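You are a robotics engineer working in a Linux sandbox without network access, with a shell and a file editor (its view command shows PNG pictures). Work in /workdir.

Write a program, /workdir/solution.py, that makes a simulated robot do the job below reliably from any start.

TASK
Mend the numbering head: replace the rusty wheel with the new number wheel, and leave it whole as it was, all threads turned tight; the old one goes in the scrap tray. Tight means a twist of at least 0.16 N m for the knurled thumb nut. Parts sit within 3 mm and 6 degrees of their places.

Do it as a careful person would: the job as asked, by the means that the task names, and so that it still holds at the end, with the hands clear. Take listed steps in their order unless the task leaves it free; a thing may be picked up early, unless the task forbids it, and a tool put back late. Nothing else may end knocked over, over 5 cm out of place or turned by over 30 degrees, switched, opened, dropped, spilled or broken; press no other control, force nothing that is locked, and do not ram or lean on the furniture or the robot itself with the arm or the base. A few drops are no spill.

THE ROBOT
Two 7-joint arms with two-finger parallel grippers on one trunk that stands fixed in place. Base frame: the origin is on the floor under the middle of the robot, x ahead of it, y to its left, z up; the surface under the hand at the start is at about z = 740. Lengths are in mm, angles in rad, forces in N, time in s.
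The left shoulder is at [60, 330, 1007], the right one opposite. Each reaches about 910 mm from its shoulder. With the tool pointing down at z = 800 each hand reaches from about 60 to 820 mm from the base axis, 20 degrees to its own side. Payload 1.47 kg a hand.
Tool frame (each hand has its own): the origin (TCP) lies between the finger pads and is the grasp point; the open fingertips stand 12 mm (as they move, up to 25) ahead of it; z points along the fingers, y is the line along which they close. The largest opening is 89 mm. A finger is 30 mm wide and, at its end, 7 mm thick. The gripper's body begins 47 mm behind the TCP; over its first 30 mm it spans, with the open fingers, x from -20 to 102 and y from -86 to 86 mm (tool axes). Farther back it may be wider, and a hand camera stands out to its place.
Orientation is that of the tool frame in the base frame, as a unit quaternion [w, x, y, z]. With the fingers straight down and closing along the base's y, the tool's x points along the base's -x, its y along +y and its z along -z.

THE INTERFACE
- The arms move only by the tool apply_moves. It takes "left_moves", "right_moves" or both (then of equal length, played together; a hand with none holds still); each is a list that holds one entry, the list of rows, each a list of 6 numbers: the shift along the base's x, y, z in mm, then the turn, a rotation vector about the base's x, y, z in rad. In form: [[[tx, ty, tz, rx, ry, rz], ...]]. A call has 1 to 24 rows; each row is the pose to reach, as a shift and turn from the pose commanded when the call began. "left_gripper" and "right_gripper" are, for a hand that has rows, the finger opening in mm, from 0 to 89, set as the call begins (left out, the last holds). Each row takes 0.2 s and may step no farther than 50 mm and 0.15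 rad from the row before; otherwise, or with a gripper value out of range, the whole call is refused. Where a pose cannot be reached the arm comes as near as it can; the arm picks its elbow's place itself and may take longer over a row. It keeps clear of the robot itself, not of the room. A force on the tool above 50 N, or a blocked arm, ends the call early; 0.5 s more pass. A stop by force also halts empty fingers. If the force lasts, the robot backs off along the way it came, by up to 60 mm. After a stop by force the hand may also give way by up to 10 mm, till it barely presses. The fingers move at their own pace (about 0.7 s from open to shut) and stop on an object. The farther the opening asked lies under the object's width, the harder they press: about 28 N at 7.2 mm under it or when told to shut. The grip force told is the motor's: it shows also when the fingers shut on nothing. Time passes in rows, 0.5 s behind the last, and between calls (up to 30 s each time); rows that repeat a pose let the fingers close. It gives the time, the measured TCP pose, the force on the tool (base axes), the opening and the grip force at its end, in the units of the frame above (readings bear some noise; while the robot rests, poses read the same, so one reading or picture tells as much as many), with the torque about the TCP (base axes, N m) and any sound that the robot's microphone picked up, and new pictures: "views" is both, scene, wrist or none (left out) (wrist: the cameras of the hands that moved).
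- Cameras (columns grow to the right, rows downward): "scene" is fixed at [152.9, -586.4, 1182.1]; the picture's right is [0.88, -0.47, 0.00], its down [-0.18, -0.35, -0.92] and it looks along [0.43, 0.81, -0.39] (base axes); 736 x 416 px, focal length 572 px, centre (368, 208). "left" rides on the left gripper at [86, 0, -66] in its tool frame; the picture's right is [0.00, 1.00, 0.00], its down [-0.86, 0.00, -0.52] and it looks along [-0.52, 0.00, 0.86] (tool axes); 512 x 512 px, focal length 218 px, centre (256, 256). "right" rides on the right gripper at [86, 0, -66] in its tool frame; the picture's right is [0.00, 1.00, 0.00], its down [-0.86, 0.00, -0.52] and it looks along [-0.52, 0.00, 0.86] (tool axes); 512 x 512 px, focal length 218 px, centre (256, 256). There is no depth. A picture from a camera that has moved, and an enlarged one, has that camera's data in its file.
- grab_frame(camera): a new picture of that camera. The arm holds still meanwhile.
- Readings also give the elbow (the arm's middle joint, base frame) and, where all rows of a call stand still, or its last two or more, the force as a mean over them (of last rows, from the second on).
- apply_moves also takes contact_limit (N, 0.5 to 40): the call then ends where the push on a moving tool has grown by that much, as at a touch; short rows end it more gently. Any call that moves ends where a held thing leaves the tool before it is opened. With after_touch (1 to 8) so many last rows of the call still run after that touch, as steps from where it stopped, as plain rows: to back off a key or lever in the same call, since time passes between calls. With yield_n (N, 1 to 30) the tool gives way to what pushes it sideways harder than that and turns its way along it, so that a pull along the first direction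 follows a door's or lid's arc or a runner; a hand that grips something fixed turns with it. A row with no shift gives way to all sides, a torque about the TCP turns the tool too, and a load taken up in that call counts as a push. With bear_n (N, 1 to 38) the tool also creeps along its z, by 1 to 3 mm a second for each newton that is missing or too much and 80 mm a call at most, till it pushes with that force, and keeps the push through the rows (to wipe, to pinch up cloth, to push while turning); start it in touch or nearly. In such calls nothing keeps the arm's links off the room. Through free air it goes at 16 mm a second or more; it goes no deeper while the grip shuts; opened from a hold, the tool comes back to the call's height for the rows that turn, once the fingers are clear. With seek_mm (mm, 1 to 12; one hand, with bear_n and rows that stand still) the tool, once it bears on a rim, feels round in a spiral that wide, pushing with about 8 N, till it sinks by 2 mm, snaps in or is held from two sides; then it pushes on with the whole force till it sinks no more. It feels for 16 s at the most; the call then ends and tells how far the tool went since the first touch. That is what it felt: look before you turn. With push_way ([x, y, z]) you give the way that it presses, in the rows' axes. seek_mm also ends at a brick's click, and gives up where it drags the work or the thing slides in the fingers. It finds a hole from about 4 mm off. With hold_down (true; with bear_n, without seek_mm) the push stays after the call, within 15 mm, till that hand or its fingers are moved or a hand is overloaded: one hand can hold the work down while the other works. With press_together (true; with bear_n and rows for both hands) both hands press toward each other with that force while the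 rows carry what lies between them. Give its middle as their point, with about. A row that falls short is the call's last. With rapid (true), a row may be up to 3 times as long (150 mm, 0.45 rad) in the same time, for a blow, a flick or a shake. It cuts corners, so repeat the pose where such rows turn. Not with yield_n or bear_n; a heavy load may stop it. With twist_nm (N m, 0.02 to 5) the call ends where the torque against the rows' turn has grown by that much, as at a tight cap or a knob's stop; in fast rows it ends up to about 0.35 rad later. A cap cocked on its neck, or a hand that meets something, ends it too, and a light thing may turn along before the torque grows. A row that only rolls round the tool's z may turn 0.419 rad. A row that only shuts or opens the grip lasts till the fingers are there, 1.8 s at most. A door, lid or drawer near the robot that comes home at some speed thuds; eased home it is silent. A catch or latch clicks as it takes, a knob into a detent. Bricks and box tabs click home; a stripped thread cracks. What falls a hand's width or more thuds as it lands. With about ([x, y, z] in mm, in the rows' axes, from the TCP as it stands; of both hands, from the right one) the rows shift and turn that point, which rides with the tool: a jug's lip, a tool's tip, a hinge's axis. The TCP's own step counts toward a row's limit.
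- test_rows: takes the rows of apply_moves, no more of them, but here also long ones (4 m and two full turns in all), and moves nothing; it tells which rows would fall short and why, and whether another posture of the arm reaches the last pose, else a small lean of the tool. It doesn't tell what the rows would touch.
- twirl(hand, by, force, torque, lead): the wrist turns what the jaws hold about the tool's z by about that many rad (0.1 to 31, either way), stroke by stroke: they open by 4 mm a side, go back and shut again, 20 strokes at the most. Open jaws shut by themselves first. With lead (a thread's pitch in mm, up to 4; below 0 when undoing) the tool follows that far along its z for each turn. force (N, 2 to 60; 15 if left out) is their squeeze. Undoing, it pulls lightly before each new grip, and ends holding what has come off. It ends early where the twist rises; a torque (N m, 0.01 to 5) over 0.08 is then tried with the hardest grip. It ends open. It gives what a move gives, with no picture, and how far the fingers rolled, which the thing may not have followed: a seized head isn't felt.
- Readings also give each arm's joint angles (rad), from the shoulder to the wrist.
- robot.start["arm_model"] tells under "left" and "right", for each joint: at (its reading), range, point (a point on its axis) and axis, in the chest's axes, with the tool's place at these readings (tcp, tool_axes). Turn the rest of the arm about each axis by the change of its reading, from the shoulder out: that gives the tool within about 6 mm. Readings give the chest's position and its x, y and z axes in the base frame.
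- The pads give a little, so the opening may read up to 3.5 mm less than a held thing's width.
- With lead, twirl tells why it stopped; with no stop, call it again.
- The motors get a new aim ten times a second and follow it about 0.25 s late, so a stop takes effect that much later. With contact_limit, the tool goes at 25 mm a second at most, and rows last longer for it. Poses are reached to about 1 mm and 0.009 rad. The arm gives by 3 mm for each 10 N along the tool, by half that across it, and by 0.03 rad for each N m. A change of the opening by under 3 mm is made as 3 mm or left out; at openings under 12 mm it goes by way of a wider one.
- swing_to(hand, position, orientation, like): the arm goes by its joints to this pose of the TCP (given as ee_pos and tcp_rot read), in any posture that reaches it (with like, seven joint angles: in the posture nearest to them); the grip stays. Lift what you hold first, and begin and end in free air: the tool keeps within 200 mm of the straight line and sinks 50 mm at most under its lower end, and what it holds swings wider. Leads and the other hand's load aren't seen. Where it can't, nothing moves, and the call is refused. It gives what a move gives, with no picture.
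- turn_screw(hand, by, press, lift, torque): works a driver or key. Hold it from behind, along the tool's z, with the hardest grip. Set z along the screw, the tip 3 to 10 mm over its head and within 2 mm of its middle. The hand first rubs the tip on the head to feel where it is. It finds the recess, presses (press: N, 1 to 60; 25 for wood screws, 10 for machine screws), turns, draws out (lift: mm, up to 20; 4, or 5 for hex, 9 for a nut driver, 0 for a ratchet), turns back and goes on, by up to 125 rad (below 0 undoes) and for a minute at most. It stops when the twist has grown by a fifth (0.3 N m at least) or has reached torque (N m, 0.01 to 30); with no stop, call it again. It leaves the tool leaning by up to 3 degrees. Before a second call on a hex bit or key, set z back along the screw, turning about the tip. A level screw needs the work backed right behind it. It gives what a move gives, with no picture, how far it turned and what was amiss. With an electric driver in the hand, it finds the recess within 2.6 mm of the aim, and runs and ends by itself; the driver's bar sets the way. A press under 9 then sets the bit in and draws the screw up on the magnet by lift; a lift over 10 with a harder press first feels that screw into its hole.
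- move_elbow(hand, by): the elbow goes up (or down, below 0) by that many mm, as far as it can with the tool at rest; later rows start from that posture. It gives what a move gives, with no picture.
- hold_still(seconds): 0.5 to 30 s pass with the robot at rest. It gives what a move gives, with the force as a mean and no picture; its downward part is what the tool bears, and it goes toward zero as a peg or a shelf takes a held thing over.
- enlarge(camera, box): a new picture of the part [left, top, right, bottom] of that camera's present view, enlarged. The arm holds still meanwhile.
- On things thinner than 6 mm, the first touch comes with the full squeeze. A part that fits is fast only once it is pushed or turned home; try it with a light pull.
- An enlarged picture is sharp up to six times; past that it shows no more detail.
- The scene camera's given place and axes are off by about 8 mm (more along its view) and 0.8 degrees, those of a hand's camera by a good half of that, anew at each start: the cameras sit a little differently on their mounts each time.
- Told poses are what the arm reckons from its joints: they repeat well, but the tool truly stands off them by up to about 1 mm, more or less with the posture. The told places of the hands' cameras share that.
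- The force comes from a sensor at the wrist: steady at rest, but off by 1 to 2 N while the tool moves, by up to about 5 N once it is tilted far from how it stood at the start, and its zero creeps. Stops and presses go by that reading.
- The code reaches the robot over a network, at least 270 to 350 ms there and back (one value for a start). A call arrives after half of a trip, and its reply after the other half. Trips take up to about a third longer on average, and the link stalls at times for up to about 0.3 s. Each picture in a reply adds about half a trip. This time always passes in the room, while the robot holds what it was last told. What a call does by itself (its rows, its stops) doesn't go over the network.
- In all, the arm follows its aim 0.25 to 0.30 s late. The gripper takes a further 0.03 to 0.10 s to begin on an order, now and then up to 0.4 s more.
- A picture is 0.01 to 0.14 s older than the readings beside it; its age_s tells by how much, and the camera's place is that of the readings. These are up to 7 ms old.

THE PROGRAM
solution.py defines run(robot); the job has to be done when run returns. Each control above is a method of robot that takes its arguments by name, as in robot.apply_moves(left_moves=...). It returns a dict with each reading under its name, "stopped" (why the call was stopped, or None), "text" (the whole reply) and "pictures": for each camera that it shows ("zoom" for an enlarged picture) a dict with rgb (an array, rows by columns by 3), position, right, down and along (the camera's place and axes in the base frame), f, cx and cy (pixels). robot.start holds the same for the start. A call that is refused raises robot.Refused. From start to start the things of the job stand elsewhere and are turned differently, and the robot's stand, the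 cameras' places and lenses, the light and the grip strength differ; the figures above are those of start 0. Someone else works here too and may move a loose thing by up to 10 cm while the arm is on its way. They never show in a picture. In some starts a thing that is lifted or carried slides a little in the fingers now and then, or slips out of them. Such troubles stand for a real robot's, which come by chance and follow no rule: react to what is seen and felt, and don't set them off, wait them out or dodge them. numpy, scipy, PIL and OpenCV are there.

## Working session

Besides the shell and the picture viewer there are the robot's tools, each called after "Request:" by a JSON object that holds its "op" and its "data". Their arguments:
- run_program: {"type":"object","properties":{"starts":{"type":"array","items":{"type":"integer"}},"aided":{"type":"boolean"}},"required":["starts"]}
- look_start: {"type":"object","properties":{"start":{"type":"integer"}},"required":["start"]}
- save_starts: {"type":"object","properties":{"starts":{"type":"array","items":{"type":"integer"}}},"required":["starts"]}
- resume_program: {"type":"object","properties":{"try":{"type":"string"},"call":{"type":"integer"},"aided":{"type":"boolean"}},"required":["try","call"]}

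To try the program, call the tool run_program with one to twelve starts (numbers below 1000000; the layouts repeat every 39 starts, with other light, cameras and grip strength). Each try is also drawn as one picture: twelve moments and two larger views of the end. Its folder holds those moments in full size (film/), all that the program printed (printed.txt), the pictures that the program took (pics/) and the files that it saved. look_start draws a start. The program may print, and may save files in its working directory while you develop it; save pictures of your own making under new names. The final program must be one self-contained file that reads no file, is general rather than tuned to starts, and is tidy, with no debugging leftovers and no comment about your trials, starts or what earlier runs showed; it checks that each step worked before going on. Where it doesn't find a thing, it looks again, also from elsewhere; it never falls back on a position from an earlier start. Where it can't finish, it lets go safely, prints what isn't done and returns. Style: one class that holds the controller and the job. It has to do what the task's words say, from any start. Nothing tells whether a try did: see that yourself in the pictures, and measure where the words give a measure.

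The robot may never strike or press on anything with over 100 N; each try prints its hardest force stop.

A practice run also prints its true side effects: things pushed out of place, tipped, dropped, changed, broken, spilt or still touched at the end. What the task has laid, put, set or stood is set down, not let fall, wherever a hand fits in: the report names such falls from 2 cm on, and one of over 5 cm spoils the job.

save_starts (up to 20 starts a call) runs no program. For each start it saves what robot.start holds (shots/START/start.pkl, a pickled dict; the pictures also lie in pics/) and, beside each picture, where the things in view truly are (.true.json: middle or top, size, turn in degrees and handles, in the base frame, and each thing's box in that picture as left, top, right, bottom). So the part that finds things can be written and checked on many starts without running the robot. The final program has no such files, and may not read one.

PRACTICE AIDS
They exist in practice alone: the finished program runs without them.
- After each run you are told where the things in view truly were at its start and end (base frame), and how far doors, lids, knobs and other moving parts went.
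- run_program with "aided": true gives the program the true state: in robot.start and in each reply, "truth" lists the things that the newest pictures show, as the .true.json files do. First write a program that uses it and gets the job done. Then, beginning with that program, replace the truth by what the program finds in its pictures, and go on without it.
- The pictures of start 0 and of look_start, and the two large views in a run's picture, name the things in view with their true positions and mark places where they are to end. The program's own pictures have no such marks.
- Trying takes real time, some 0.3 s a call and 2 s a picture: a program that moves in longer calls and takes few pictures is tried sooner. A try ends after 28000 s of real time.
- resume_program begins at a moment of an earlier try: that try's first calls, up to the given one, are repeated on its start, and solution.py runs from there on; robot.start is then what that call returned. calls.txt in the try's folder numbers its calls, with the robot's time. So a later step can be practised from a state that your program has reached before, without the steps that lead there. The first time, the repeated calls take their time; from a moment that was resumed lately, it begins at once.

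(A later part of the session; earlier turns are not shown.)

```bash
cd /workdir && cat src/job.py
```

```text
# The robot.
ARM_LENGTH = 649.0      # from the shoulder to the wrist's middle, stretched out
WRIST_OFFSET = 76.0     # from the wrist's middle to the hand's axis
HAND_LENGTH = 247.0     # along that axis to the TCP
FINGERTIP = 24.9        # how far the shut fingertips stand below the TCP
GIVE = 0.3              # how far the arm yields for each N on the tool
TOOL_DOWN = Rotation.from_rotvec([0, math.pi, 0])
TRAVEL_HEIGHT = 165.0   # of the TCP above the table: a held part clears the head
ROLL_STEP = 0.4
STROKE = 14 * ROLL_STEP

# The twist that the nut is given, in N m, and the least reading that counts as tight.
TWIST_AIM = 0.26
TWIST_TIGHT = 0.2

# How far a guess may be off: sideways, in height, in tilt and in yaw.
ROUGH = (10, 10, 0.02, 0.2)
ON_TABLE = (4, 1.5, 0.03, 0.2)
IN_HAND = (3, 3, 0.08, 0.1)
ON_SHAFT = (1, 2, 0.02, 0.2)
UNMOVED = (3, 0.7, 0.003, 0.03)
#SPLIT


# ---------------------------------------------------------------- the controller and the job

class Mender:
    """Takes the head apart down to the rusty wheel and builds it up again with the new one.

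    A step that has to be done again raises InterruptedError; RuntimeError ends the job.
    """

    def __init__(self, robot):
        self.robot = robot
        self.reading = robot.start
        self.table = 740.0
        self.hands = [self.make_hand("left", 1), self.make_hand("right", -1)]
        self.worker = None
        self.head = self.make_thing("numbering head", HEAD)
        self.tray = self.make_thing("scrap tray", TRAY)
        self.new = self.make_thing("new wheel", WHEEL)
        self.things = [self.head, self.tray, self.new]
        self.cell = 4.0
        self.ground = plane([600, 0, self.table], (480, 900), self.cell)
        self.bare = None
        self.thread = 0.0
        self.to_do = ["take the head apart", "put the rusty wheel in the scrap tray",
                      "fit the new wheel", "put the head together and tighten the nut"]

    def make_hand(self, name, side):
        """aim: the commanded pose; mount: the camera on the hand, as told; fix: its error."""
        start = self.robot.start
        shoulder = np.add(start["chest position"], start["arm_model"][name]["point"][0])
        hand = Record(name=name, side=side, shoulder=shoulder, fix=np.eye(4), tint=(0, 0),
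                      lens=start["pictures"][name], part=None, grip=None)
        hand.aim = self.where(hand)
        hand.mount = inv(hand.aim) @ told_camera(hand.lens)
        return hand

    @staticmethod
    def make_thing(name, kind, seat=None):
        """seat: its foot's height in the head; oriented: whether its front is known."""
        return Record(name=name, kind=kind, seat=seat, pose=None, on_shaft=seat is not None,
                      oriented=seat is not None)

    # ------------------------------------------------------------ readings

    def where(self, hand):
        w, x, y, z = self.reading[hand.name + "_tcp_rot"]
        turn = Rotation.from_quat([x, y, z, w]) * TOOL_DOWN
        return pose(self.reading[hand.name + "_ee_pos"], tilt=turn.as_rotvec())

    def force(self, hand):
        return np.array(self.reading[hand.name + "_contact_force"])

    def twist(self, hand):
        return self.reading[hand.name + "_moment"][2]

    def opening(self, hand):
        return self.reading[hand.name + "_opening"]

    def other(self, hand):
        return self.hands[hand is self.hands[0]]

    def height(self, thing):
        return thing.pose[2, 3] - self.table

    # ------------------------------------------------------------ what an arm can do

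    @staticmethod
    def spare(hand, at):
        """How much farther the arm could stretch at a pose."""
        x, y, z = carry(inv(at), hand.shoulder)
        return ARM_LENGTH - math.hypot(math.hypot(x, y) - WRIST_OFFSET, z - HAND_LENGTH)

    @staticmethod
    def bearing(hand, at):
        return math.atan2(at[1, 3] - hand.shoulder[1], at[0, 3] - hand.shoulder[0])

    def wrist(self, hand, at):
        """About what the last joint reads at a pose; it ends where the camera faces the arm."""
        return wrap(hand.side * (yaw_of(at) - self.bearing(hand, at)) + math.pi)

    def with_wrist(self, hand, at, angle):
        return pose(at[:3, 3], self.bearing(hand, at) + hand.side * (angle + math.pi))

    def within_reach(self, hand, at):
        for _ in range(400):
            if self.spare(hand, at) >= 5:
                break
            at = pose(carry(pose(yaw=self.bearing(hand, at)), [-2, 0, 0])) @ at
        return at

    def wrist_turn(self, hand, goal):
        """The turn about z that leads to a pose without passing the last joint's end."""
        joint = self.reading[hand.name + "_joint angles"][6]
        now = joint + wrap(self.wrist(hand, hand.aim) - joint)
        then = now + wrap(self.wrist(hand, goal) - now)
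        if abs(then) > math.pi + 0.1:
            then = wrap(then)
        return hand.side * (then - now) + self.bearing(hand, goal) - self.bearing(hand, hand.aim)

    def strain(self, hand, at):
        """A cost for a pose: nothing where it is easy, infinite where it is out of reach."""
        spare = self.spare(hand, at)
        if spare < 8 or hand.side * at[1, 3] < -230:
            return math.inf
        at_end = ramp(abs(self.wrist(hand, at)), 2.85, 3.05)
        return 4 * ramp(spare, 50, 8) + at_end * (2 + 12 * ramp(spare, 70, 30))

    # ------------------------------------------------------------ moving

    def play(self, hand, rows, opening=None, **options):
        """Runs rows, and keeps track of the aim and the held part; False if they ended early."""
        last = np.array(rows[-1], float)
        options[hand.name + "_moves"] = [np.array(rows, float).tolist()]
        if opening is not None:
            options[hand.name + "_gripper"] = float(opening)
        self.reading = self.robot.apply_moves(**options)
        stopped = self.reading["stopped"] or ""
        short = "out of reach" in self.reading["text"]
        if "on the row's line" in stopped:
            gone = row_between(hand.aim, self.where(hand))[:3] @ last[:3] / norm(last[:3]) ** 2
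            hand.aim = after_row(hand.aim, gone * last)
        elif stopped or short:
            hand.aim = self.where(hand)
        else:
            hand.aim = after_row(hand.aim, last)
            off = row_between(hand.aim, self.where(hand))
            if norm(last[:3]) > 10 and norm(self.force(hand)) < 3.5:
                share = 1 if norm(off[:3]) > 3 else np.array([0.1, 0.1, 0.3, 0.1, 0.1, 0.1])
                hand.aim = after_row(hand.aim, share * off)
        if hand.part:
            part = hand.part
            part.pose = self.where(hand) @ hand.grip
            if "left the tool" in stopped or self.opening(hand) < part.kind.width - 6:
                hand.part = None
                part.on_shaft = apart(part.pose, self.head.pose) < 40
                self.wait(hand, part.kind.width + 15)
                raise InterruptedError(f"the {part.name} slipped from the fingers")
        return not stopped and not short

    def go(self, hand, goal, turn=None, step=48.0, **options):
        """Moves in a straight line; False if that ended early."""
        start = hand.aim
        if turn is None:
            turn = wrap(yaw_of(goal) - yaw_of(start))
        shift, lean = goal[:3, 3] - start[:3, 3], tilt_of(goal) - tilt_of(start)
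        count = math.ceil(max(norm(shift) / step, (abs(turn) + norm(lean)) / 0.14, 1))
        way = [pose(start[:3, 3] + share * shift, yaw_of(start) + share * turn,
                    tilt_of(start) + share * lean) for share in np.arange(1, count + 1) / count]
        return all(self.play(hand, [row_between(hand.aim, at) for at in way[k:k + 20]], **options)
                   for k in range(0, count, 20))

    def wait(self, hand, opening=None, rows=1):
        self.play(hand, np.zeros((rows, 6)), opening)

    def rise(self, hand):
        """Goes up to the travel height: first straight, then toward the arm if it has to."""
        top = at_height(hand.aim, self.table + TRAVEL_HEIGHT)
        for _ in range(3):
            climb = top[2, 3] - hand.aim[2, 3]
            if climb < 5:
                return
            if self.spare(hand, top) < 5:
                self.go(hand, raised(hand.aim, min(35, climb)), step=25)
            self.go(hand, self.within_reach(hand, top), step=25)

    def cross(self, hand, goal, opening=None):
        """Goes to a pose, or as near over it as the travel height and the reach allow."""
        self.rise(hand)
        goal = self.within_reach(hand, at_height(goal, max(goal[2, 3], self.table + TRAVEL_HEIGHT)))
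        for _ in range(3):
            if self.go(hand, goal, self.wrist_turn(hand, goal), opening=opening):
                return
        if apart(self.where(hand), goal) > 30:
            raise InterruptedError(f"the {hand.name} arm can't get through")

    def swing(self, hand, goal):
        """Goes to a pose high over the table, into the plain posture with the elbow up."""
        x, y, z, w = (Rotation.from_matrix(goal[:3, :3]) * TOOL_DOWN).as_quat().tolist()
        joints = [-hand.side * self.bearing(hand, goal), 0, 0, 1.7, 0, 1.4, self.wrist(hand, goal)]
        try:
            self.reading = self.robot.swing_to(hand=hand.name, position=goal[:3, 3].tolist(),
                                               orientation=[w, x, y, z], like=joints)
            hand.aim = self.where(hand)
        except self.robot.Refused:
            self.cross(hand, goal)

    def is_twisted(self, hand):
        return abs(self.reading[hand.name + "_joint angles"][2]) > 1.1

    def rest(self, hand):
        """Takes a hand out of the way, and lets a twisted arm unwind there."""
        aside = self.with_wrist(hand, pose((440, hand.side * 460, self.table + 340)),
                                math.copysign(2.5, self.wrist(hand, hand.aim)))
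        if norm(row_between(hand.aim, aside)[:3]) > 30:
            self.cross(hand, aside)
        if self.is_twisted(hand) and not hand.part:
            self.swing(hand, aside)

    def travel(self, hand, goal, opening=None):
        self.rest(self.other(hand))
        if self.is_twisted(hand) and not hand.part and apart(hand.aim, goal) > 60:
            self.rest(hand)
        self.cross(hand, goal, opening)

    def lower(self, hand, goal, limit=8.0):
        """Goes to a pose and stops at a touch; gives how far above the pose the hand stayed."""
        for _ in range(2):
            arrived = self.go(hand, goal, contact_limit=limit)
            left = self.where(hand)[2, 3] - goal[2, 3]
            if arrived or left < 6:
                break
        return left

    def let_go(self, hand, opening):
        part, hand.part = hand.part, None
        self.wait(hand, opening)
        if self.opening(hand) < part.kind.width + 3:
            self.wait(hand, opening + 4, rows=4)

    # ------------------------------------------------------------ looking

    def look(self, hand, point=None, radius=None):
        """A view from a hand's camera: all of it, or enlarged round a point."""
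        if point is None:
            picture = self.robot.grab_frame(camera=hand.name)["pictures"][hand.name]
        else:
            size = len(hand.lens["rgb"])
            local = carry(inv(self.where(hand) @ hand.mount @ hand.fix), point)
            scale = hand.lens["f"] / max(local[2], 1)
            half = int(np.clip(scale * radius, size / 12, size / 2))
            u, v = np.clip(size / 2 + scale * local[:2], half, size - half).astype(int).tolist()
            box = [u - half, v - half, u + half, v + half]
            picture = self.robot.enlarge(camera=hand.name, box=box)["pictures"]["zoom"]
        return make_view(picture, told_camera(picture) @ hand.fix, hand.tint)

    def look_at(self, hand, kind, at, margin):
        front, back, half, top = kind.box
        return self.look(hand, carry(at, [(front + back) / 2, 0, top / 2]),
                         max(half, (back - front) / 2) + margin)

    def ground_under(self, at):
        """The level that a part rests on at a place: the base, the tray's floor or the table."""
        for thing, top in ((self.head, BASE_TOP), (self.tray, TRAY_FLOOR)):
            if thing.pose is not None and outside(thing.kind.box, (inv(thing.pose) @ at)[:3, 3]) < 0:
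                return self.table + top
        return self.table

    def note(self, thing, found):
        """Takes over where a thing was seen; a wheel that has moved may show any digit."""
        if thing.kind.round and thing.pose is not None:
            turned = yaw_of(found) - yaw_of(thing.pose)
            found = found @ pose(yaw=wrap(turned, DIGIT_ANGLE) - turned)
            if apart(found, thing.pose) > 6 or abs(wrap(turned, DIGIT_ANGLE)) > 0.15:
                thing.oriented = thing.kind is not WHEEL
        thing.pose = found

    def read(self, part, view):
        turned = read_wheel(view, part.pose) if part.kind is WHEEL else None
        if turned is not None:
            part.pose, part.oriented = turned, True

    def sight(self, hand, thing):
        """Looks for a thing from where the hand is; True if it was found."""
        wide, kind = self.look(hand), thing.kind
        eye = wide.camera[:3, 3]
        rough = blobs(wide, kind, level(hand.aim, self.table)[:3, 3], 1.5 * (eye[2] - self.table))
        if thing.pose is not None:
            rough.sort(key=lambda at: apart(at, thing.pose))
        twins = [other.pose for other in self.things
                 if other is not thing and other.kind is kind and not other.on_shaft]
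        for guess in rough:
            if any(apart(guess, twin) < 25 for twin in twins):
                continue
            z = self.table
            if thing is not self.head and thing is not self.tray:
                ray = (eye - guess[:3, 3]) / (eye[2] - self.table)
                z = self.ground_under(pose(ray * BASE_TOP) @ guess)
                guess = pose(ray * (z - self.table)) @ guess
            view = self.look_at(hand, kind, guess, 75 if kind.box[2] > 50 else 35)
            found = recognise(view, kind, guess, 35, ROUGH)
            if found is not None and abs(found[2, 3] - z) < 22:
                self.note(thing, level(found, z))
                return True
        return False

    def search(self, thing, hand):
        """Looks for a thing from here, then from higher up, then from all over the table."""
        if self.sight(hand, thing):
            return
        lookouts = [(each, self.with_wrist(each, pose((x, each.side * y, self.table + 300)), angle))
                    for each in (hand, self.other(hand))
                    for x, y, angle in ((560, 120, -2.6), (620, 380, -2.7), (420, 0, -2.4),
                                        (430, 520, -2.7), (520, 200, -1.2))]
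        if thing.pose is not None:
            above = self.within_reach(hand, level(thing.pose, self.table + 260))
            lookouts[:0] = [(hand, self.with_wrist(hand, above, angle)) for angle in (-2.7, -1.4)]
< truncated lines 321-604 >
...ds its digits."""
        opening = part.kind.width + 15
        part.pose = level(part.pose, self.ground_under(part.pose))
        hand, grasp = self.choose_grasp(part, wanted)
        self.travel(hand, level(grasp, grasp[2, 3]), 70)
        self.search(part, hand)
        unread = []
        for _ in range(6):
            hand, grasp = self.choose_grasp(part, wanted, unread)
            hover = raised(grasp, 20)
            off = row_between(hand.aim, hover)
            if norm(off[:3]) < 8 and norm(off[3:]) < 0.15:
                self.go(hand, hover)
                self.grip(hand, part, grasp)
                self.rise(hand)
                return hand
            self.travel(hand, hover, opening)
            if self.lower(hand, hover, 10) > 5:
                raise InterruptedError(f"the hand met something on its way to the {part.name}")
            view = self.look_at(hand, part.kind, part.pose, 14)
            found = recognise(view, part.kind, part.pose, 15, ON_TABLE, 0.72)
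            if found is None:
                raise InterruptedError(f"the {part.name} is no longer where it was seen")
            self.note(part, found)
            self.read(part, view)
            part.pose = level(part.pose, self.ground_under(found))
            unread = [] if part.oriented else unread + [hover]
        raise InterruptedError(f"no grasp suits the {part.name}")

    def draw_off(self, hand):
        """Lifts the held part off the shaft, giving way where it binds."""
        part = hand.part
        for _ in range(4):
            if self.go(hand, raised(hand.aim, max(SHAFT_TIP + 5 - self.height(part), 1)),
                       contact_limit=12):
                part.on_shaft = False
                self.rise(hand)
                return
            self.go(hand, pose(GIVE * self.force(hand)) @ hand.aim)
        self.let_go(hand, part.kind.width + 15)
        raise InterruptedError(f"the {part.name} sticks on the shaft")

    def take(self, part, wanted):
        """Gets a part into a hand, from wherever it is."""
        for hand in self.hands:
            if hand.part is part:
                return hand
        if not (part.on_shaft and self.see_on_shaft(part)):
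            return self.pick_up(part, wanted)
        hand = self.worker
        if part.kind is NUT:
            self.unscrew(hand, part)
        else:
            clear = [at for at in self.grasps(part)
                     if abs(yaw_of(inv(self.head.pose) @ at)) < 0.6 * DIGIT_ANGLE]
            grasp = min(clear, key=lambda at: self.strain(hand, raised(at, 20))
                        + 0.4 * abs(self.wrist_turn(hand, at)) - 0.2 * apart(at, part.pose))
            self.travel(hand, grasp, part.kind.width + 15)
            self.go(hand, at_height(grasp, self.table + SHAFT_TIP + 28))
            self.grip(hand, part, grasp)
        self.draw_off(hand)
        return hand

    def set_down(self, hand, at):
        """Lowers the held part, from a hand pose, till it stands; False if it met something."""
        part = hand.part
        self.travel(hand, at)
        self.go(hand, raised(at, 32), step=30)
        if not 1 < self.lower(hand, raised(at, -6), 6) < 11:
            self.rise(hand)
            return False
        self.let_go(hand, part.kind.width + 12)
        part.pose = level(part.pose, self.ground_under(part.pose))
        self.rise(hand)
        return True

    def park(self, hand, wanted=None):
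        """Sets the held part on a free spot that the hand which needs it next reaches too."""
        part, tried = hand.part, []
        for _ in range(3):
            self.see_held(hand)
            spot = self.free_spot(part, (hand, wanted or self.worker), tried)
            turned = self.with_wrist(hand, spot, np.clip(self.wrist(hand, hand.aim), -2.6, 2.6))
            if self.set_down(hand, turned @ pose(yaw=yaw_of(hand.grip)) @ inv(hand.grip)):
                return True
            tried.append(spot)
        raise RuntimeError(f"there is no room for the {part.name}")

    def tray_pose(self, part, hands):
        """A hand and a pose that set a wheel in the tray, and the cost of that."""
        places = [self.tray.pose @ pose((x, y, TRAY_FLOOR + part.kind.grip_height), yaw)
                  for x, y in product((-20, -10, 0, 10, 20), (-12, 0, 12))
                  for yaw in np.arange(12) * math.tau / 12]
        return self.best_pose(part, [
            (hand, at @ pose(tilt=(0, lean, 0)),
             10 * (hand is not self.worker) + 0.1 * apart(at, self.tray.pose) - 60 * lean)
            for hand, at, lean in product(hands, places, (0, -0.2, -0.4))])

    def in_tray(self, part):
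        return outside(TRAY.box, (inv(self.tray.pose) @ part.pose)[:3, 3]) < -15

    def scrap(self, hand):
        """Sets the held wheel down in the tray, or within reach of the hand that can."""
        part = hand.part
        for _ in range(4):
            wanted, at, cost = self.tray_pose(part, self.hands)
            if cost == math.inf:
                raise RuntimeError("the scrap tray is out of reach")
            if wanted is not hand:
                _, at, own = self.tray_pose(part, [hand])
                if hand is self.worker or own > cost + 20:
                    self.park(hand, wanted)
                    return False
            before = self.tray.pose
            self.travel(hand, raised(at, TRAVEL_HEIGHT))
            self.search(self.tray, hand)
            if apart(self.tray.pose, before) > 12:
                continue
            self.see_held(hand)
            at = self.tray_pose(part, [hand])[1]
            lowest = carry(at @ hand.grip, ring_edge(21, 0, 10)[:, :3])[:, 2].min()
            if self.set_down(hand, raised(at, self.table + TRAY_FLOOR - lowest)):
                self.search(self.tray, hand)
                self.search(part, hand)
                return self.in_tray(part)
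        return False

    # ------------------------------------------------------------ putting parts on the shaft

    def move_part(self, hand, moves, **options):
        """Runs moves, given as poses in base axes, about the held part's origin."""
        pivot = pose((hand.aim @ hand.grip)[:3, 3])
        return self.play(hand, [row_between(hand.aim, pivot @ move @ inv(pivot) @ hand.aim)
                                for move in moves], **options)

    def wobble(self, hand, push):
        """Rocks the part round, so that its bore's low side hooks over the edge it rests on."""
        moves = []
        for share in np.arange(1, 21) / 20:
            way = carry(pose(yaw=2 * math.tau * share), [min(1, 4 * math.sin(math.pi * share)), 0, 0])
            moves.append(pose(-push * way - 1.5 * UP, tilt=0.05 * np.cross(UP, way)))
        self.move_part(hand, moves)

    def slide_on(self, hand, foot, enough):
        """Pushes the held part down the shaft toward a height, till it is near enough."""
        part = hand.part
        for push in (2.5, 2.5, 3.5, 4.5, None):
            self.go(hand, raised(hand.aim, foot - 4 - self.height(part)), contact_limit=7)
            if self.height(part) < foot + enough:
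                return
            if push:
                self.wobble(hand, push)
        self.draw_off(hand)
        raise InterruptedError(f"the {part.name} doesn't go down the shaft")

    def mount(self, hand):
        """Puts the held part in its place in the head; True once it is seen to sit right."""
        part = hand.part
        seen = hand is self.worker and self.see_held(hand)
        if not (seen and part.oriented and self.fits_head(part, hand.grip)):
            self.park(hand)
            return False

        def seated():
            seat = raised(self.head.pose, part.seat)
            if part.kind is NUT:
                seat = self.stroke_start(hand, part.seat, -1) @ pose(
                    -NUT.grip_height * UP, yaw_of(hand.grip))
            return seat @ inv(hand.grip)

        self.travel(hand, seated())
        self.see_head(hand)
        if not (self.see_held(hand) and self.fits_head(part, hand.grip)):
            return False
        self.go(hand, raised(seated(), SHAFT_TIP + 5 - part.seat))
        part.on_shaft = True
        if part.kind is NUT:
            self.start_thread(hand, part)
            self.screw_down(hand, part)
        else:
            self.slide_on(hand, part.seat, 5)
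            self.let_go(hand, part.kind.width + 15)
        if not self.see_on_shaft(part):
            return False
        off = row_between(raised(self.head.pose, part.seat), part.pose)
        return abs(off[2]) < 1.5 and norm(off[3:5]) < 0.06 and (
            part.kind is NUT or abs(off[5]) < 0.055)

    # ------------------------------------------------------------ the nut

    def stroke_start(self, hand, foot, way):
        """The pose that grips the nut with room for a stroke; way is 1 to undo, -1 to tighten."""
        return self.with_wrist(hand, raised(self.head.pose, foot + NUT.grip_height),
                               -way * hand.side * STROKE / 2)

    def roll(self, hand, angle, lead=0.0, step=ROLL_STEP, opening=None, **options):
        """Rolls the hand about its axis, after its fingers have moved; False at a stop."""
        turns = np.linspace(0, angle, math.ceil(abs(angle) / step - 1e-6) + 1)
        axis = hand.aim[:3, 2]
        return self.play(hand, [[0, 0, lead * turn, *turn * axis] for turn in turns], opening,
                         **options)

    def wind_back(self, hand, nut, way):
        """Lets the nut go and turns back for the next stroke."""
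        hand.part = None
        start = self.stroke_start(hand, self.height(nut), way)
        self.roll(hand, self.wrist_turn(hand, start), opening=NUT.width + 11)
        if norm(row_between(hand.aim, start) * [1, 1, 1, 60, 60, 10]) > 0.7:
            self.go(hand, start)

    def is_loose(self, hand):
        """Pulls lightly at the gripped nut: True if it comes along."""
        rest = at_height(hand.aim, self.where(hand)[2, 3])
        self.play(hand, [row_between(hand.aim, raised(rest, 2.8))] * 2)
        if self.where(hand)[2, 3] > rest[2, 3] + 1.3:
            return True
        self.go(hand, rest)
        return False

    def unscrew(self, hand, nut):
        """Turns the nut, stroke by stroke, till it is off its thread, and keeps hold of it."""
        start = self.stroke_start(hand, self.height(nut), 1)
        self.travel(hand, start, NUT.width + 15)
        self.grip(hand, nut, start)
        for stroke in range(16):
            self.roll(hand, STROKE, THREAD_LEAD)
            if self.is_loose(hand):
                self.thread = self.thread or stroke * STROKE
                return
            self.wind_back(hand, nut, 1)
            self.wait(hand, 0)
            self.hold(hand, nut)
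        raise RuntimeError("the nut doesn't come off")

    def start_thread(self, hand, nut):
        """Sets the nut on the shaft and turns it about its own axis till the thread has it."""
        self.slide_on(hand, SHAFT_TIP - 5, 2.5)
        for press in (1.2, 0):
            moves = [pose((THREAD_LEAD * turn - press) * UP, turn)
                     for turn in np.linspace(0, -STROKE / 2, 21)]
            if not self.move_part(hand, moves, twist_nm=0.14):
                self.let_go(hand, NUT.width + 15)
                raise InterruptedError("the nut binds at the start of its thread")
        if self.is_loose(hand):
            self.draw_off(hand)
            raise InterruptedError("the nut hasn't found its thread")

    def screw_down(self, hand, nut):
        """Runs the nut down its thread, slowly toward the end, and tightens it."""
        quick = 0.88 * self.thread - STROKE
        for _ in range(16):
            nut.pose = at_height(nut.pose, self.table + max(self.height(nut), nut.seat))
            self.wind_back(hand, nut, -1)
            self.wait(hand, 0)
            self.hold(hand, nut)
            left, free = STROKE, True
            while free and left > 0.1:
                angle, step = (min(left, quick), ROLL_STEP) if quick > 1 else (min(left, 1.38), 0.06)
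                free = self.roll(hand, -angle, THREAD_LEAD, step, twist_nm=0.1)
                left, quick = left - angle, quick - angle
            if not free and self.tighten(hand, nut):
                return
        raise RuntimeError("the nut doesn't get tight")

    def tighten(self, hand, nut):
        """Grips the nut anew and twists it in small steps; True if it stood the twist."""
        hand.part = None
        self.roll(hand, 0.8 * (self.wrist(hand, hand.aim) * hand.side < 1.5), opening=NUT.width + 11)
        self.wait(hand, rows=4)
        idle, most = self.twist(hand), 0.0
        self.wait(hand, 0)
        self.hold(hand, nut)
        for _ in range(22):
            self.play(hand, [[0, 0, 0, 0, 0, -0.035]] * 4)
            most = max(most, self.twist(hand) - idle)
            if most >= TWIST_AIM:
                break
        self.let_go(hand, NUT.width + 15)
        return most >= TWIST_TIGHT

    # ------------------------------------------------------------ the job

    def bring(self, part, deliver):
        """Takes a part and delivers it, again and again till that has worked."""
        trouble = f"the {part.name} doesn't end up in its place"
        for _ in range(12):
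            try:
                wanted = self.tray_pose(part, self.hands)[0] if part.kind is RUSTY else self.worker
                if deliver(self.take(part, wanted)):
                    return
            except InterruptedError as setback:
                trouble = str(setback)
        raise RuntimeError(trouble)

    def mend(self):
        self.survey()
        self.calibrate()
        self.feel_height()
        *above, rusty = self.list_parts()
        stages = ([(part, self.park) for part in above], [(rusty, self.scrap)],
                  [(self.new, self.mount)], [(part, self.mount) for part in reversed(above)])
        for stage in stages:
            for part, deliver in stage:
                self.bring(part, deliver)
            self.to_do.pop(0)

    def withdraw(self, hand):
        """Leaves what the hand holds on the shaft or on the table, and goes aside."""
        if hand.part and hand.part.on_shaft:
            self.let_go(hand, hand.part.kind.width + 15)
        elif hand.part:
            self.park(hand)
        self.rest(hand)

    def run(self):
        troubles = (RuntimeError, InterruptedError, self.robot.Refused)
        try:
            self.mend()
            print("The head is mended and its nut is tight; the rusty wheel is in the scrap tray.")
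        except troubles as trouble:
            print(f"Stopped: {trouble}. Not done: {'; '.join(self.to_do)}.")
        for hand in self.hands * 2:
            try:
                self.withdraw(hand)
            except troubles as trouble:
                print(f"While the {hand.name} hand was being cleared: {trouble}.")


def run(robot):
    Mender(robot).run()
```

```bash
cd /workdir && sed -n 318,608p src/job.py
```

```text
        if thing.pose is not None:
            above = self.within_reach(hand, level(thing.pose, self.table + 260))
            lookouts[:0] = [(hand, self.with_wrist(hand, above, angle)) for angle in (-2.7, -1.4)]
        for each, at in lookouts:
            self.travel(each, at, None if each.part else 89)
            if self.sight(each, thing):
                return
        raise RuntimeError(f"the {thing.name} is nowhere to be seen")

    def see_head(self, hand):
        """Takes the head's exact pose anew, from above it."""
        view = self.look(hand, carry(self.head.pose, 50 * UP), 90)
        found = best_fit(view, STAND, [self.head.pose], UNMOVED)
        if found is None:
            self.search(self.head, hand)
            raise InterruptedError("the head has been moved")
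        self.head.pose = level(found @ pose(NUT_FOOT * UP), self.table)

    def see_on_shaft(self, part):
        """Looks at the head from its front, and finds whether and how a part sits on the shaft."""
        hand = self.worker
        fronts = [self.head.pose @ pose(TRAVEL_HEIGHT * UP, turn * DIGIT_ANGLE)
                  for turn in (-0.5, 0, 0.5)]
        self.travel(hand, min(fronts, key=lambda at: abs(self.wrist_turn(hand, at))), 56)
        self.see_head(hand)
        seat = raised(self.head.pose, part.seat)
        view = self.look_at(hand, part.kind, raised(seat, 8), 25)
        turns = part.kind.turns if part.kind.round else [0]
        guesses = [raised(seat, lift) @ pose(yaw=turn) for turn in turns
                   for lift in np.arange(0, SHAFT_TIP + 2 - part.seat, 4)]
        found = best_fit(view, part.kind, guesses, ON_SHAFT, 0.45)
        part.on_shaft = found is not None and found[2, 3] > seat[2, 3] - 4 and apart(found, seat) < 6
        if part.on_shaft:
            self.note(part, found)
            self.read(part, view)
        return part.on_shaft

    def see_held(self, hand):
        """Measures how the held part lies in the fingers; False if it isn't seen there."""
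        part = hand.part
        view = self.look_at(hand, part.kind, part.pose, 16)
        turns = part.kind.turns if part.kind.round else [0]
        guesses = [raised(part.pose, -slid) @ pose(yaw=turn) for turn in turns for slid in (0, 4)]
        found = best_fit(view, part.kind, guesses, IN_HAND, 0.5)
        if found is not None:
            self.note(part, found)
            self.read(part, view)
            hand.grip = inv(self.where(hand)) @ part.pose
        return found is not None

    # ------------------------------------------------------------ getting to know the work place

    def survey(self):
        """Finds the things of the job, and maps where the table is bare."""
        views = []
        for hand in sorted(self.hands, key=lambda hand: hand.side * hand.aim[1, 3]):
            self.swing(hand, pose((520, hand.side * 210, self.table + 340)))
        for hand in self.hands:
            view = self.look(hand)
            red, blue, _ = tints(view, plane([520, hand.side * 100, self.table], (130, 250), 8), 2)
            hand.tint = view.tint = np.add(hand.tint, [np.median(red), np.median(blue)])
            views.append(view)
        missing = [thing for thing in self.things
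                   if not any(self.sight(hand, thing) for hand in self.hands)]
        for thing in missing:
            self.search(thing, self.hands[0])
        bare = np.zeros(self.ground.shape[:2], bool)
        for view in views:
            red, blue, light = tints(view, self.ground, 2)
            bare |= (np.hypot(red, blue) < 0.05) & (light > 45)
            eye = view.camera[:3, 3]
            rays = (eye - self.ground) / (eye[2] - self.table)
            for at, box, is_round in self.solids():
                for z in np.linspace(0, box[3], 5):
                    bare |= outside(box, carry(inv(at), self.ground + z * rays), is_round) < 18
        self.bare = cv2.morphologyEx(bare.astype(np.uint8), cv2.MORPH_CLOSE, np.ones((5, 5))) > 0

    def choose_worker(self):
        """The hand that works on the head: it has to reach it, and better the rest too."""
        def cost(hand):
            beyond = sum(self.spare(hand, raised(thing.pose, 25)) < 10
                         for thing in (self.tray, self.new))
            return self.strain(hand, raised(self.head.pose, SHAFT_TIP)) + 3 * beyond, \
                -self.spare(hand, self.head.pose)

        self.worker = min(self.hands, key=cost)

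    def picture_head(self, hand, at):
        """Goes to a pose and sees the head; gives the told camera and the head as seen by it."""
        self.travel(hand, at, 89)
        view = self.look(hand, carry(self.head.pose, 60 * UP), 95)
        found = recognise(view, HEAD, self.head.pose, 45, ROUGH, 0.7)
        return None if found is None else Record(hand=hand, camera=view.camera, head=found)

    def calibrate(self):
        """Finds how the cameras truly sit: the head stands level, and stays put as a hand turns."""
        for attempt in range(4):
            self.choose_worker()
            hand, helper = self.worker, self.other(self.worker)
            above = raised(self.head.pose, TRAVEL_HEIGHT + 15 * attempt)
            afar = self.within_reach(helper, raised(above, 50))
            shots = [self.picture_head(helper, self.with_wrist(helper, afar, -2.85))]
            inward = -hand.side * math.copysign(1, self.wrist(hand, above))
            shots += [self.picture_head(hand, above @ pose(yaw=inward * turn))
                      for turn in (0, 1.1, 2.2)]
            front, shots = shots[1], [shot for shot in shots if shot]
            if front and sum(shot.hand is hand for shot in shots) > 1 and self.reconcile(shots):
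                self.head.pose = pose(self.head.pose[:3, 3], yaw_of(front.head))
                self.head.kind = STAND
                return
            self.search(self.head, hand)
        raise RuntimeError("the pictures of the head don't agree")

    def reconcile(self, shots):
        """Solves for the cameras' errors and the head's place; False if the shots disagree."""
        turns, equations, values = {}, [], []
        for shot in shots:
            axes = shot.camera[:3, :3]
            turn = turns.setdefault(shot.hand.name, pose(tilt=-tilt_of(shot.head) @ axes))
            nut = carry(shot.camera @ turn @ inv(shot.camera) @ shot.head, NUT_TOP * UP)
            equations.append(np.hstack([-axes * (hand is shot.hand) for hand in self.hands]
                                       + [np.eye(3, 2)]))
            values.append(nut - (self.table + NUT_TOP) * UP)
        equations, values = np.vstack(equations), np.concatenate(values)
        answer = np.linalg.lstsq(equations, values, rcond=None)[0]
        if abs(equations @ answer - values).max() > 1.5 or abs(answer[:6]).max() > 30:
            return False
        for hand, shift in zip(self.hands, (answer[:3], answer[3:6])):
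            hand.fix = pose(shift) @ turns.get(hand.name, np.eye(4))
        self.head.pose = pose((*answer[6:], self.table))
        return True

    def feel_height(self):
        """Touches the nut's top with shut fingers, which tells the height of all else."""
        hand = self.worker
        touch = pose(carry(self.head.pose, (NUT_TOP + FINGERTIP) * UP), yaw_of(hand.aim))
        self.travel(hand, touch, 0)
        self.wait(hand, rows=4)
        for _ in range(3):
            self.go(hand, raised(touch, -15), contact_limit=5)
            self.go(hand, raised(hand.aim, -1.5))
            if self.force(hand)[2] > 2.5:
                error = self.where(hand)[2, 3] - touch[2, 3]
                self.table += error
                for thing in self.things:
                    thing.pose = raised(thing.pose, error)
                for each in self.hands:
                    each.fix = pose(error * each.mount[2, :3]) @ each.fix
                self.rise(hand)
                return
        raise RuntimeError("the nut can't be felt where it is seen")

    def list_parts(self):
        """The parts that have to come off, from the nut down to the rusty wheel."""
        hand = self.worker
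        angle, z = np.meshgrid(np.linspace(-0.5, 0.5, 9), np.linspace(3, 8, 4))
        rim = np.dstack([-21 * np.cos(angle), 21 * np.sin(angle), z])
        seats = STACK_FOOT + WHEEL_HEIGHT * np.arange(WHEELS)[::-1]
        for back in (0, 30, 60):
            self.travel(hand, self.head.pose @ pose((-back, 0, 0)), 56)
            view = self.look(hand, carry(self.head.pose, 65 * UP), 55)
            rust = [RUSTY.colour(*tints(view, carry(self.head.pose, rim + seat * UP), 0.5)[:2]).mean()
                    for seat in seats]
            if max(rust) > 0.15:
                break
        else:
            raise RuntimeError("no rusty wheel is to be seen in the head")
        rusty = int(np.argmax(rust))
        self.new.seat = seats[rusty]
        parts = [self.make_thing("thumb nut", NUT, NUT_FOOT),
                 self.make_thing("end plate", PLATE, PLATE_FOOT),
                 *(self.make_thing("number wheel", WHEEL, seat) for seat in seats[:rusty]),
                 self.make_thing("rusty wheel", RUSTY, seats[rusty])]
        for part in parts:
            part.pose = raised(self.head.pose, part.seat)
        self.things += parts
        return parts

    # ------------------------------------------------------------ room to work in

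    def solids(self, but=None):
        """What stands on the table, as (pose, box, whether it is round)."""
        return [(self.head.pose, (-24, 48, 24, NUT_TOP), False)] + [
            (thing.pose, thing.kind.box, thing.kind.round) for thing in self.things
            if thing is not but and not thing.on_shaft]

    def heights(self, but):
        """A map of how high things stand; what isn't known as bare table counts as tall."""
        heights = np.where(self.bare, 0, 400).astype(np.float32)
        for at, box, is_round in self.solids(but):
            covered = outside(box, carry(inv(at), self.ground), is_round) < 0
            if box is TRAY.box:
                covered &= outside(box, carry(inv(at), self.ground)) > -5
            heights = np.maximum(heights, covered * np.float32(at[2, 3] - self.table + box[3]))
        return heights

    def best_pose(self, part, choices):
        """Of some (hand, pose, cost), the hand and pose that cost least, counting what is near."""
        heights = self.heights(part)
        maps = [(weight, cv2.dilate(heights, cv2.getStructuringElement(cv2.MORPH_ELLIPSE, (k, k))))
                for weight, k in ((5, 3), (0.5, 9))]
        points = hand_points(part.kind.width + 15)

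        def cost(choice):
            hand, at, extra = choice
            placed = carry(at, points)
            cells = np.rint((placed[:, :2] - self.ground[0, 0, :2]) / self.cell).astype(int)
            row, column = np.clip(cells, 0, np.array(heights.shape) - 1).T
            clearance = np.maximum(placed[:, 2] - self.table - 3, 1)
            crowding = sum(weight * (tall[row, column] > clearance).sum() for weight, tall in maps)
            return extra + crowding + self.strain(hand, at) + 0.4 * abs(self.wrist_turn(hand, at))

        best = min(choices, key=cost)
        return best[0], best[1], cost(best)

    def free_spot(self, part, hands, avoid):
        """A place on the bare table, near the head, where these hands can get at a part."""
        def distance_to(mask):
            return cv2.distanceTransform(np.uint8(~mask), cv2.DIST_L2, 5) * self.cell

        def away(point):
            return norm(self.ground[..., :2] - point[:2], axis=2)

        heights = self.heights(part)
        lacks = [125 - distance_to(heights > 60), 4 * (80 - distance_to(heights > 0)),
                 380 - self.ground[..., 0]]
        lacks += [4 * (70 - away(at[:3, 3])) for at in avoid]
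        for hand in hands:
            lacks += [3 * (away(hand.shoulder) - 610), 340 - away(hand.shoulder),
                      3 * (-130 - hand.side * self.ground[..., 1])]
        lacks += [0.2 * (220 - away(twin.pose[:3, 3])) for twin in self.things
                  if twin is not part and twin.kind is part.kind and not twin.on_shaft]
        cost = np.maximum(lacks, 0).sum(axis=0) + 0.1 * away(self.head.pose[:3, 3])
        return level(pose(self.ground[np.unravel_index(cost.argmin(), cost.shape)]), self.table)

    # ------------------------------------------------------------ taking and setting down

    @staticmethod
    def grasps(part, leans=(0,)):
        """The hand poses that hold a part by two parallel faces."""
        if part.kind is PLATE:
            holds = product((15, 6), (0, math.pi))
        else:
            holds = product([0], (np.arange(10) + 0.5) * DIGIT_ANGLE)
        return [level(part.pose, part.pose[2, 3]) @ pose((x, 0, 4 + 8 * abs(lean)), yaw)
                @ pose(tilt=(0, lean, 0)) @ pose((part.kind.grip_height - 4) * UP)
                for (x, yaw), lean in product(holds, leans)]

    @staticmethod
    def fits_head(part, grip):
        """Whether a part held like this can go on the shaft, with the fingers clear of the post."""
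        square = part.kind is NUT or abs(yaw_of(grip)) < 0.6 * DIGIT_ANGLE
        return square and norm(tilt_of(grip)) < 0.06 and abs(grip[0, 3]) < part.kind.box[1] / 2

    def choose_grasp(self, part, wanted, shunned=()):
        """A hand and a grasp for a loose part; one that needs a second grasp later costs more."""
        choices = []
        for hand, at in product(self.hands, self.grasps(part, (0, -0.2, 0.2, -0.4, 0.4, -0.6))):
            grip, lean = inv(at) @ part.pose, norm(tilt_of(at))
            any_turn = part.kind is RUSTY or not part.oriented
            direct = hand is wanted and lean < 0.1 and (any_turn or self.fits_head(part, grip))
            off_middle = part.kind is PLATE and apart(at, part.pose) < 10
            again = sum(abs(yaw_of(inv(before) @ at)) < 1 for before in shunned)
            choices.append((hand, at, 10 * (not direct) + 40 * lean + 3 * off_middle + 6 * again))
        hand, at, cost = self.best_pose(part, choices)
        if cost == math.inf:
            raise RuntimeError(f"the {part.name} is out of reach")
        return hand, at

    def grip(self, hand, part, grasp):
        """Goes down over a part, shuts the fingers and checks that they hold it."""
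        if self.lower(hand, grasp) > 2.5:
            raise InterruptedError(f"the fingers met something over the {part.name}")
        self.wait(hand, 0)
        if self.opening(hand) > part.kind.width + 3:
            self.wait(hand, rows=3)
        if abs(self.opening(hand) - part.kind.width) > 3.5:
            self.wait(hand, part.kind.width + 15)
            raise InterruptedError(f"the fingers missed the {part.name}")
        self.hold(hand, part)

    def hold(self, hand, part):
        hand.part, hand.grip = part, inv(self.where(hand)) @ part.pose
        hand.grip[1, 3] = 0

    def pick_up(self, part, wanted):
        """Takes a loose part after a last look from just above it, which also reads its digits."""
        opening = part.kind.width + 15
        part.pose = level(part.pose, self.ground_under(part.pose))
        hand, grasp = self.choose_grasp(part, wanted)
        self.travel(hand, level(grasp, grasp[2, 3]), 70)
```

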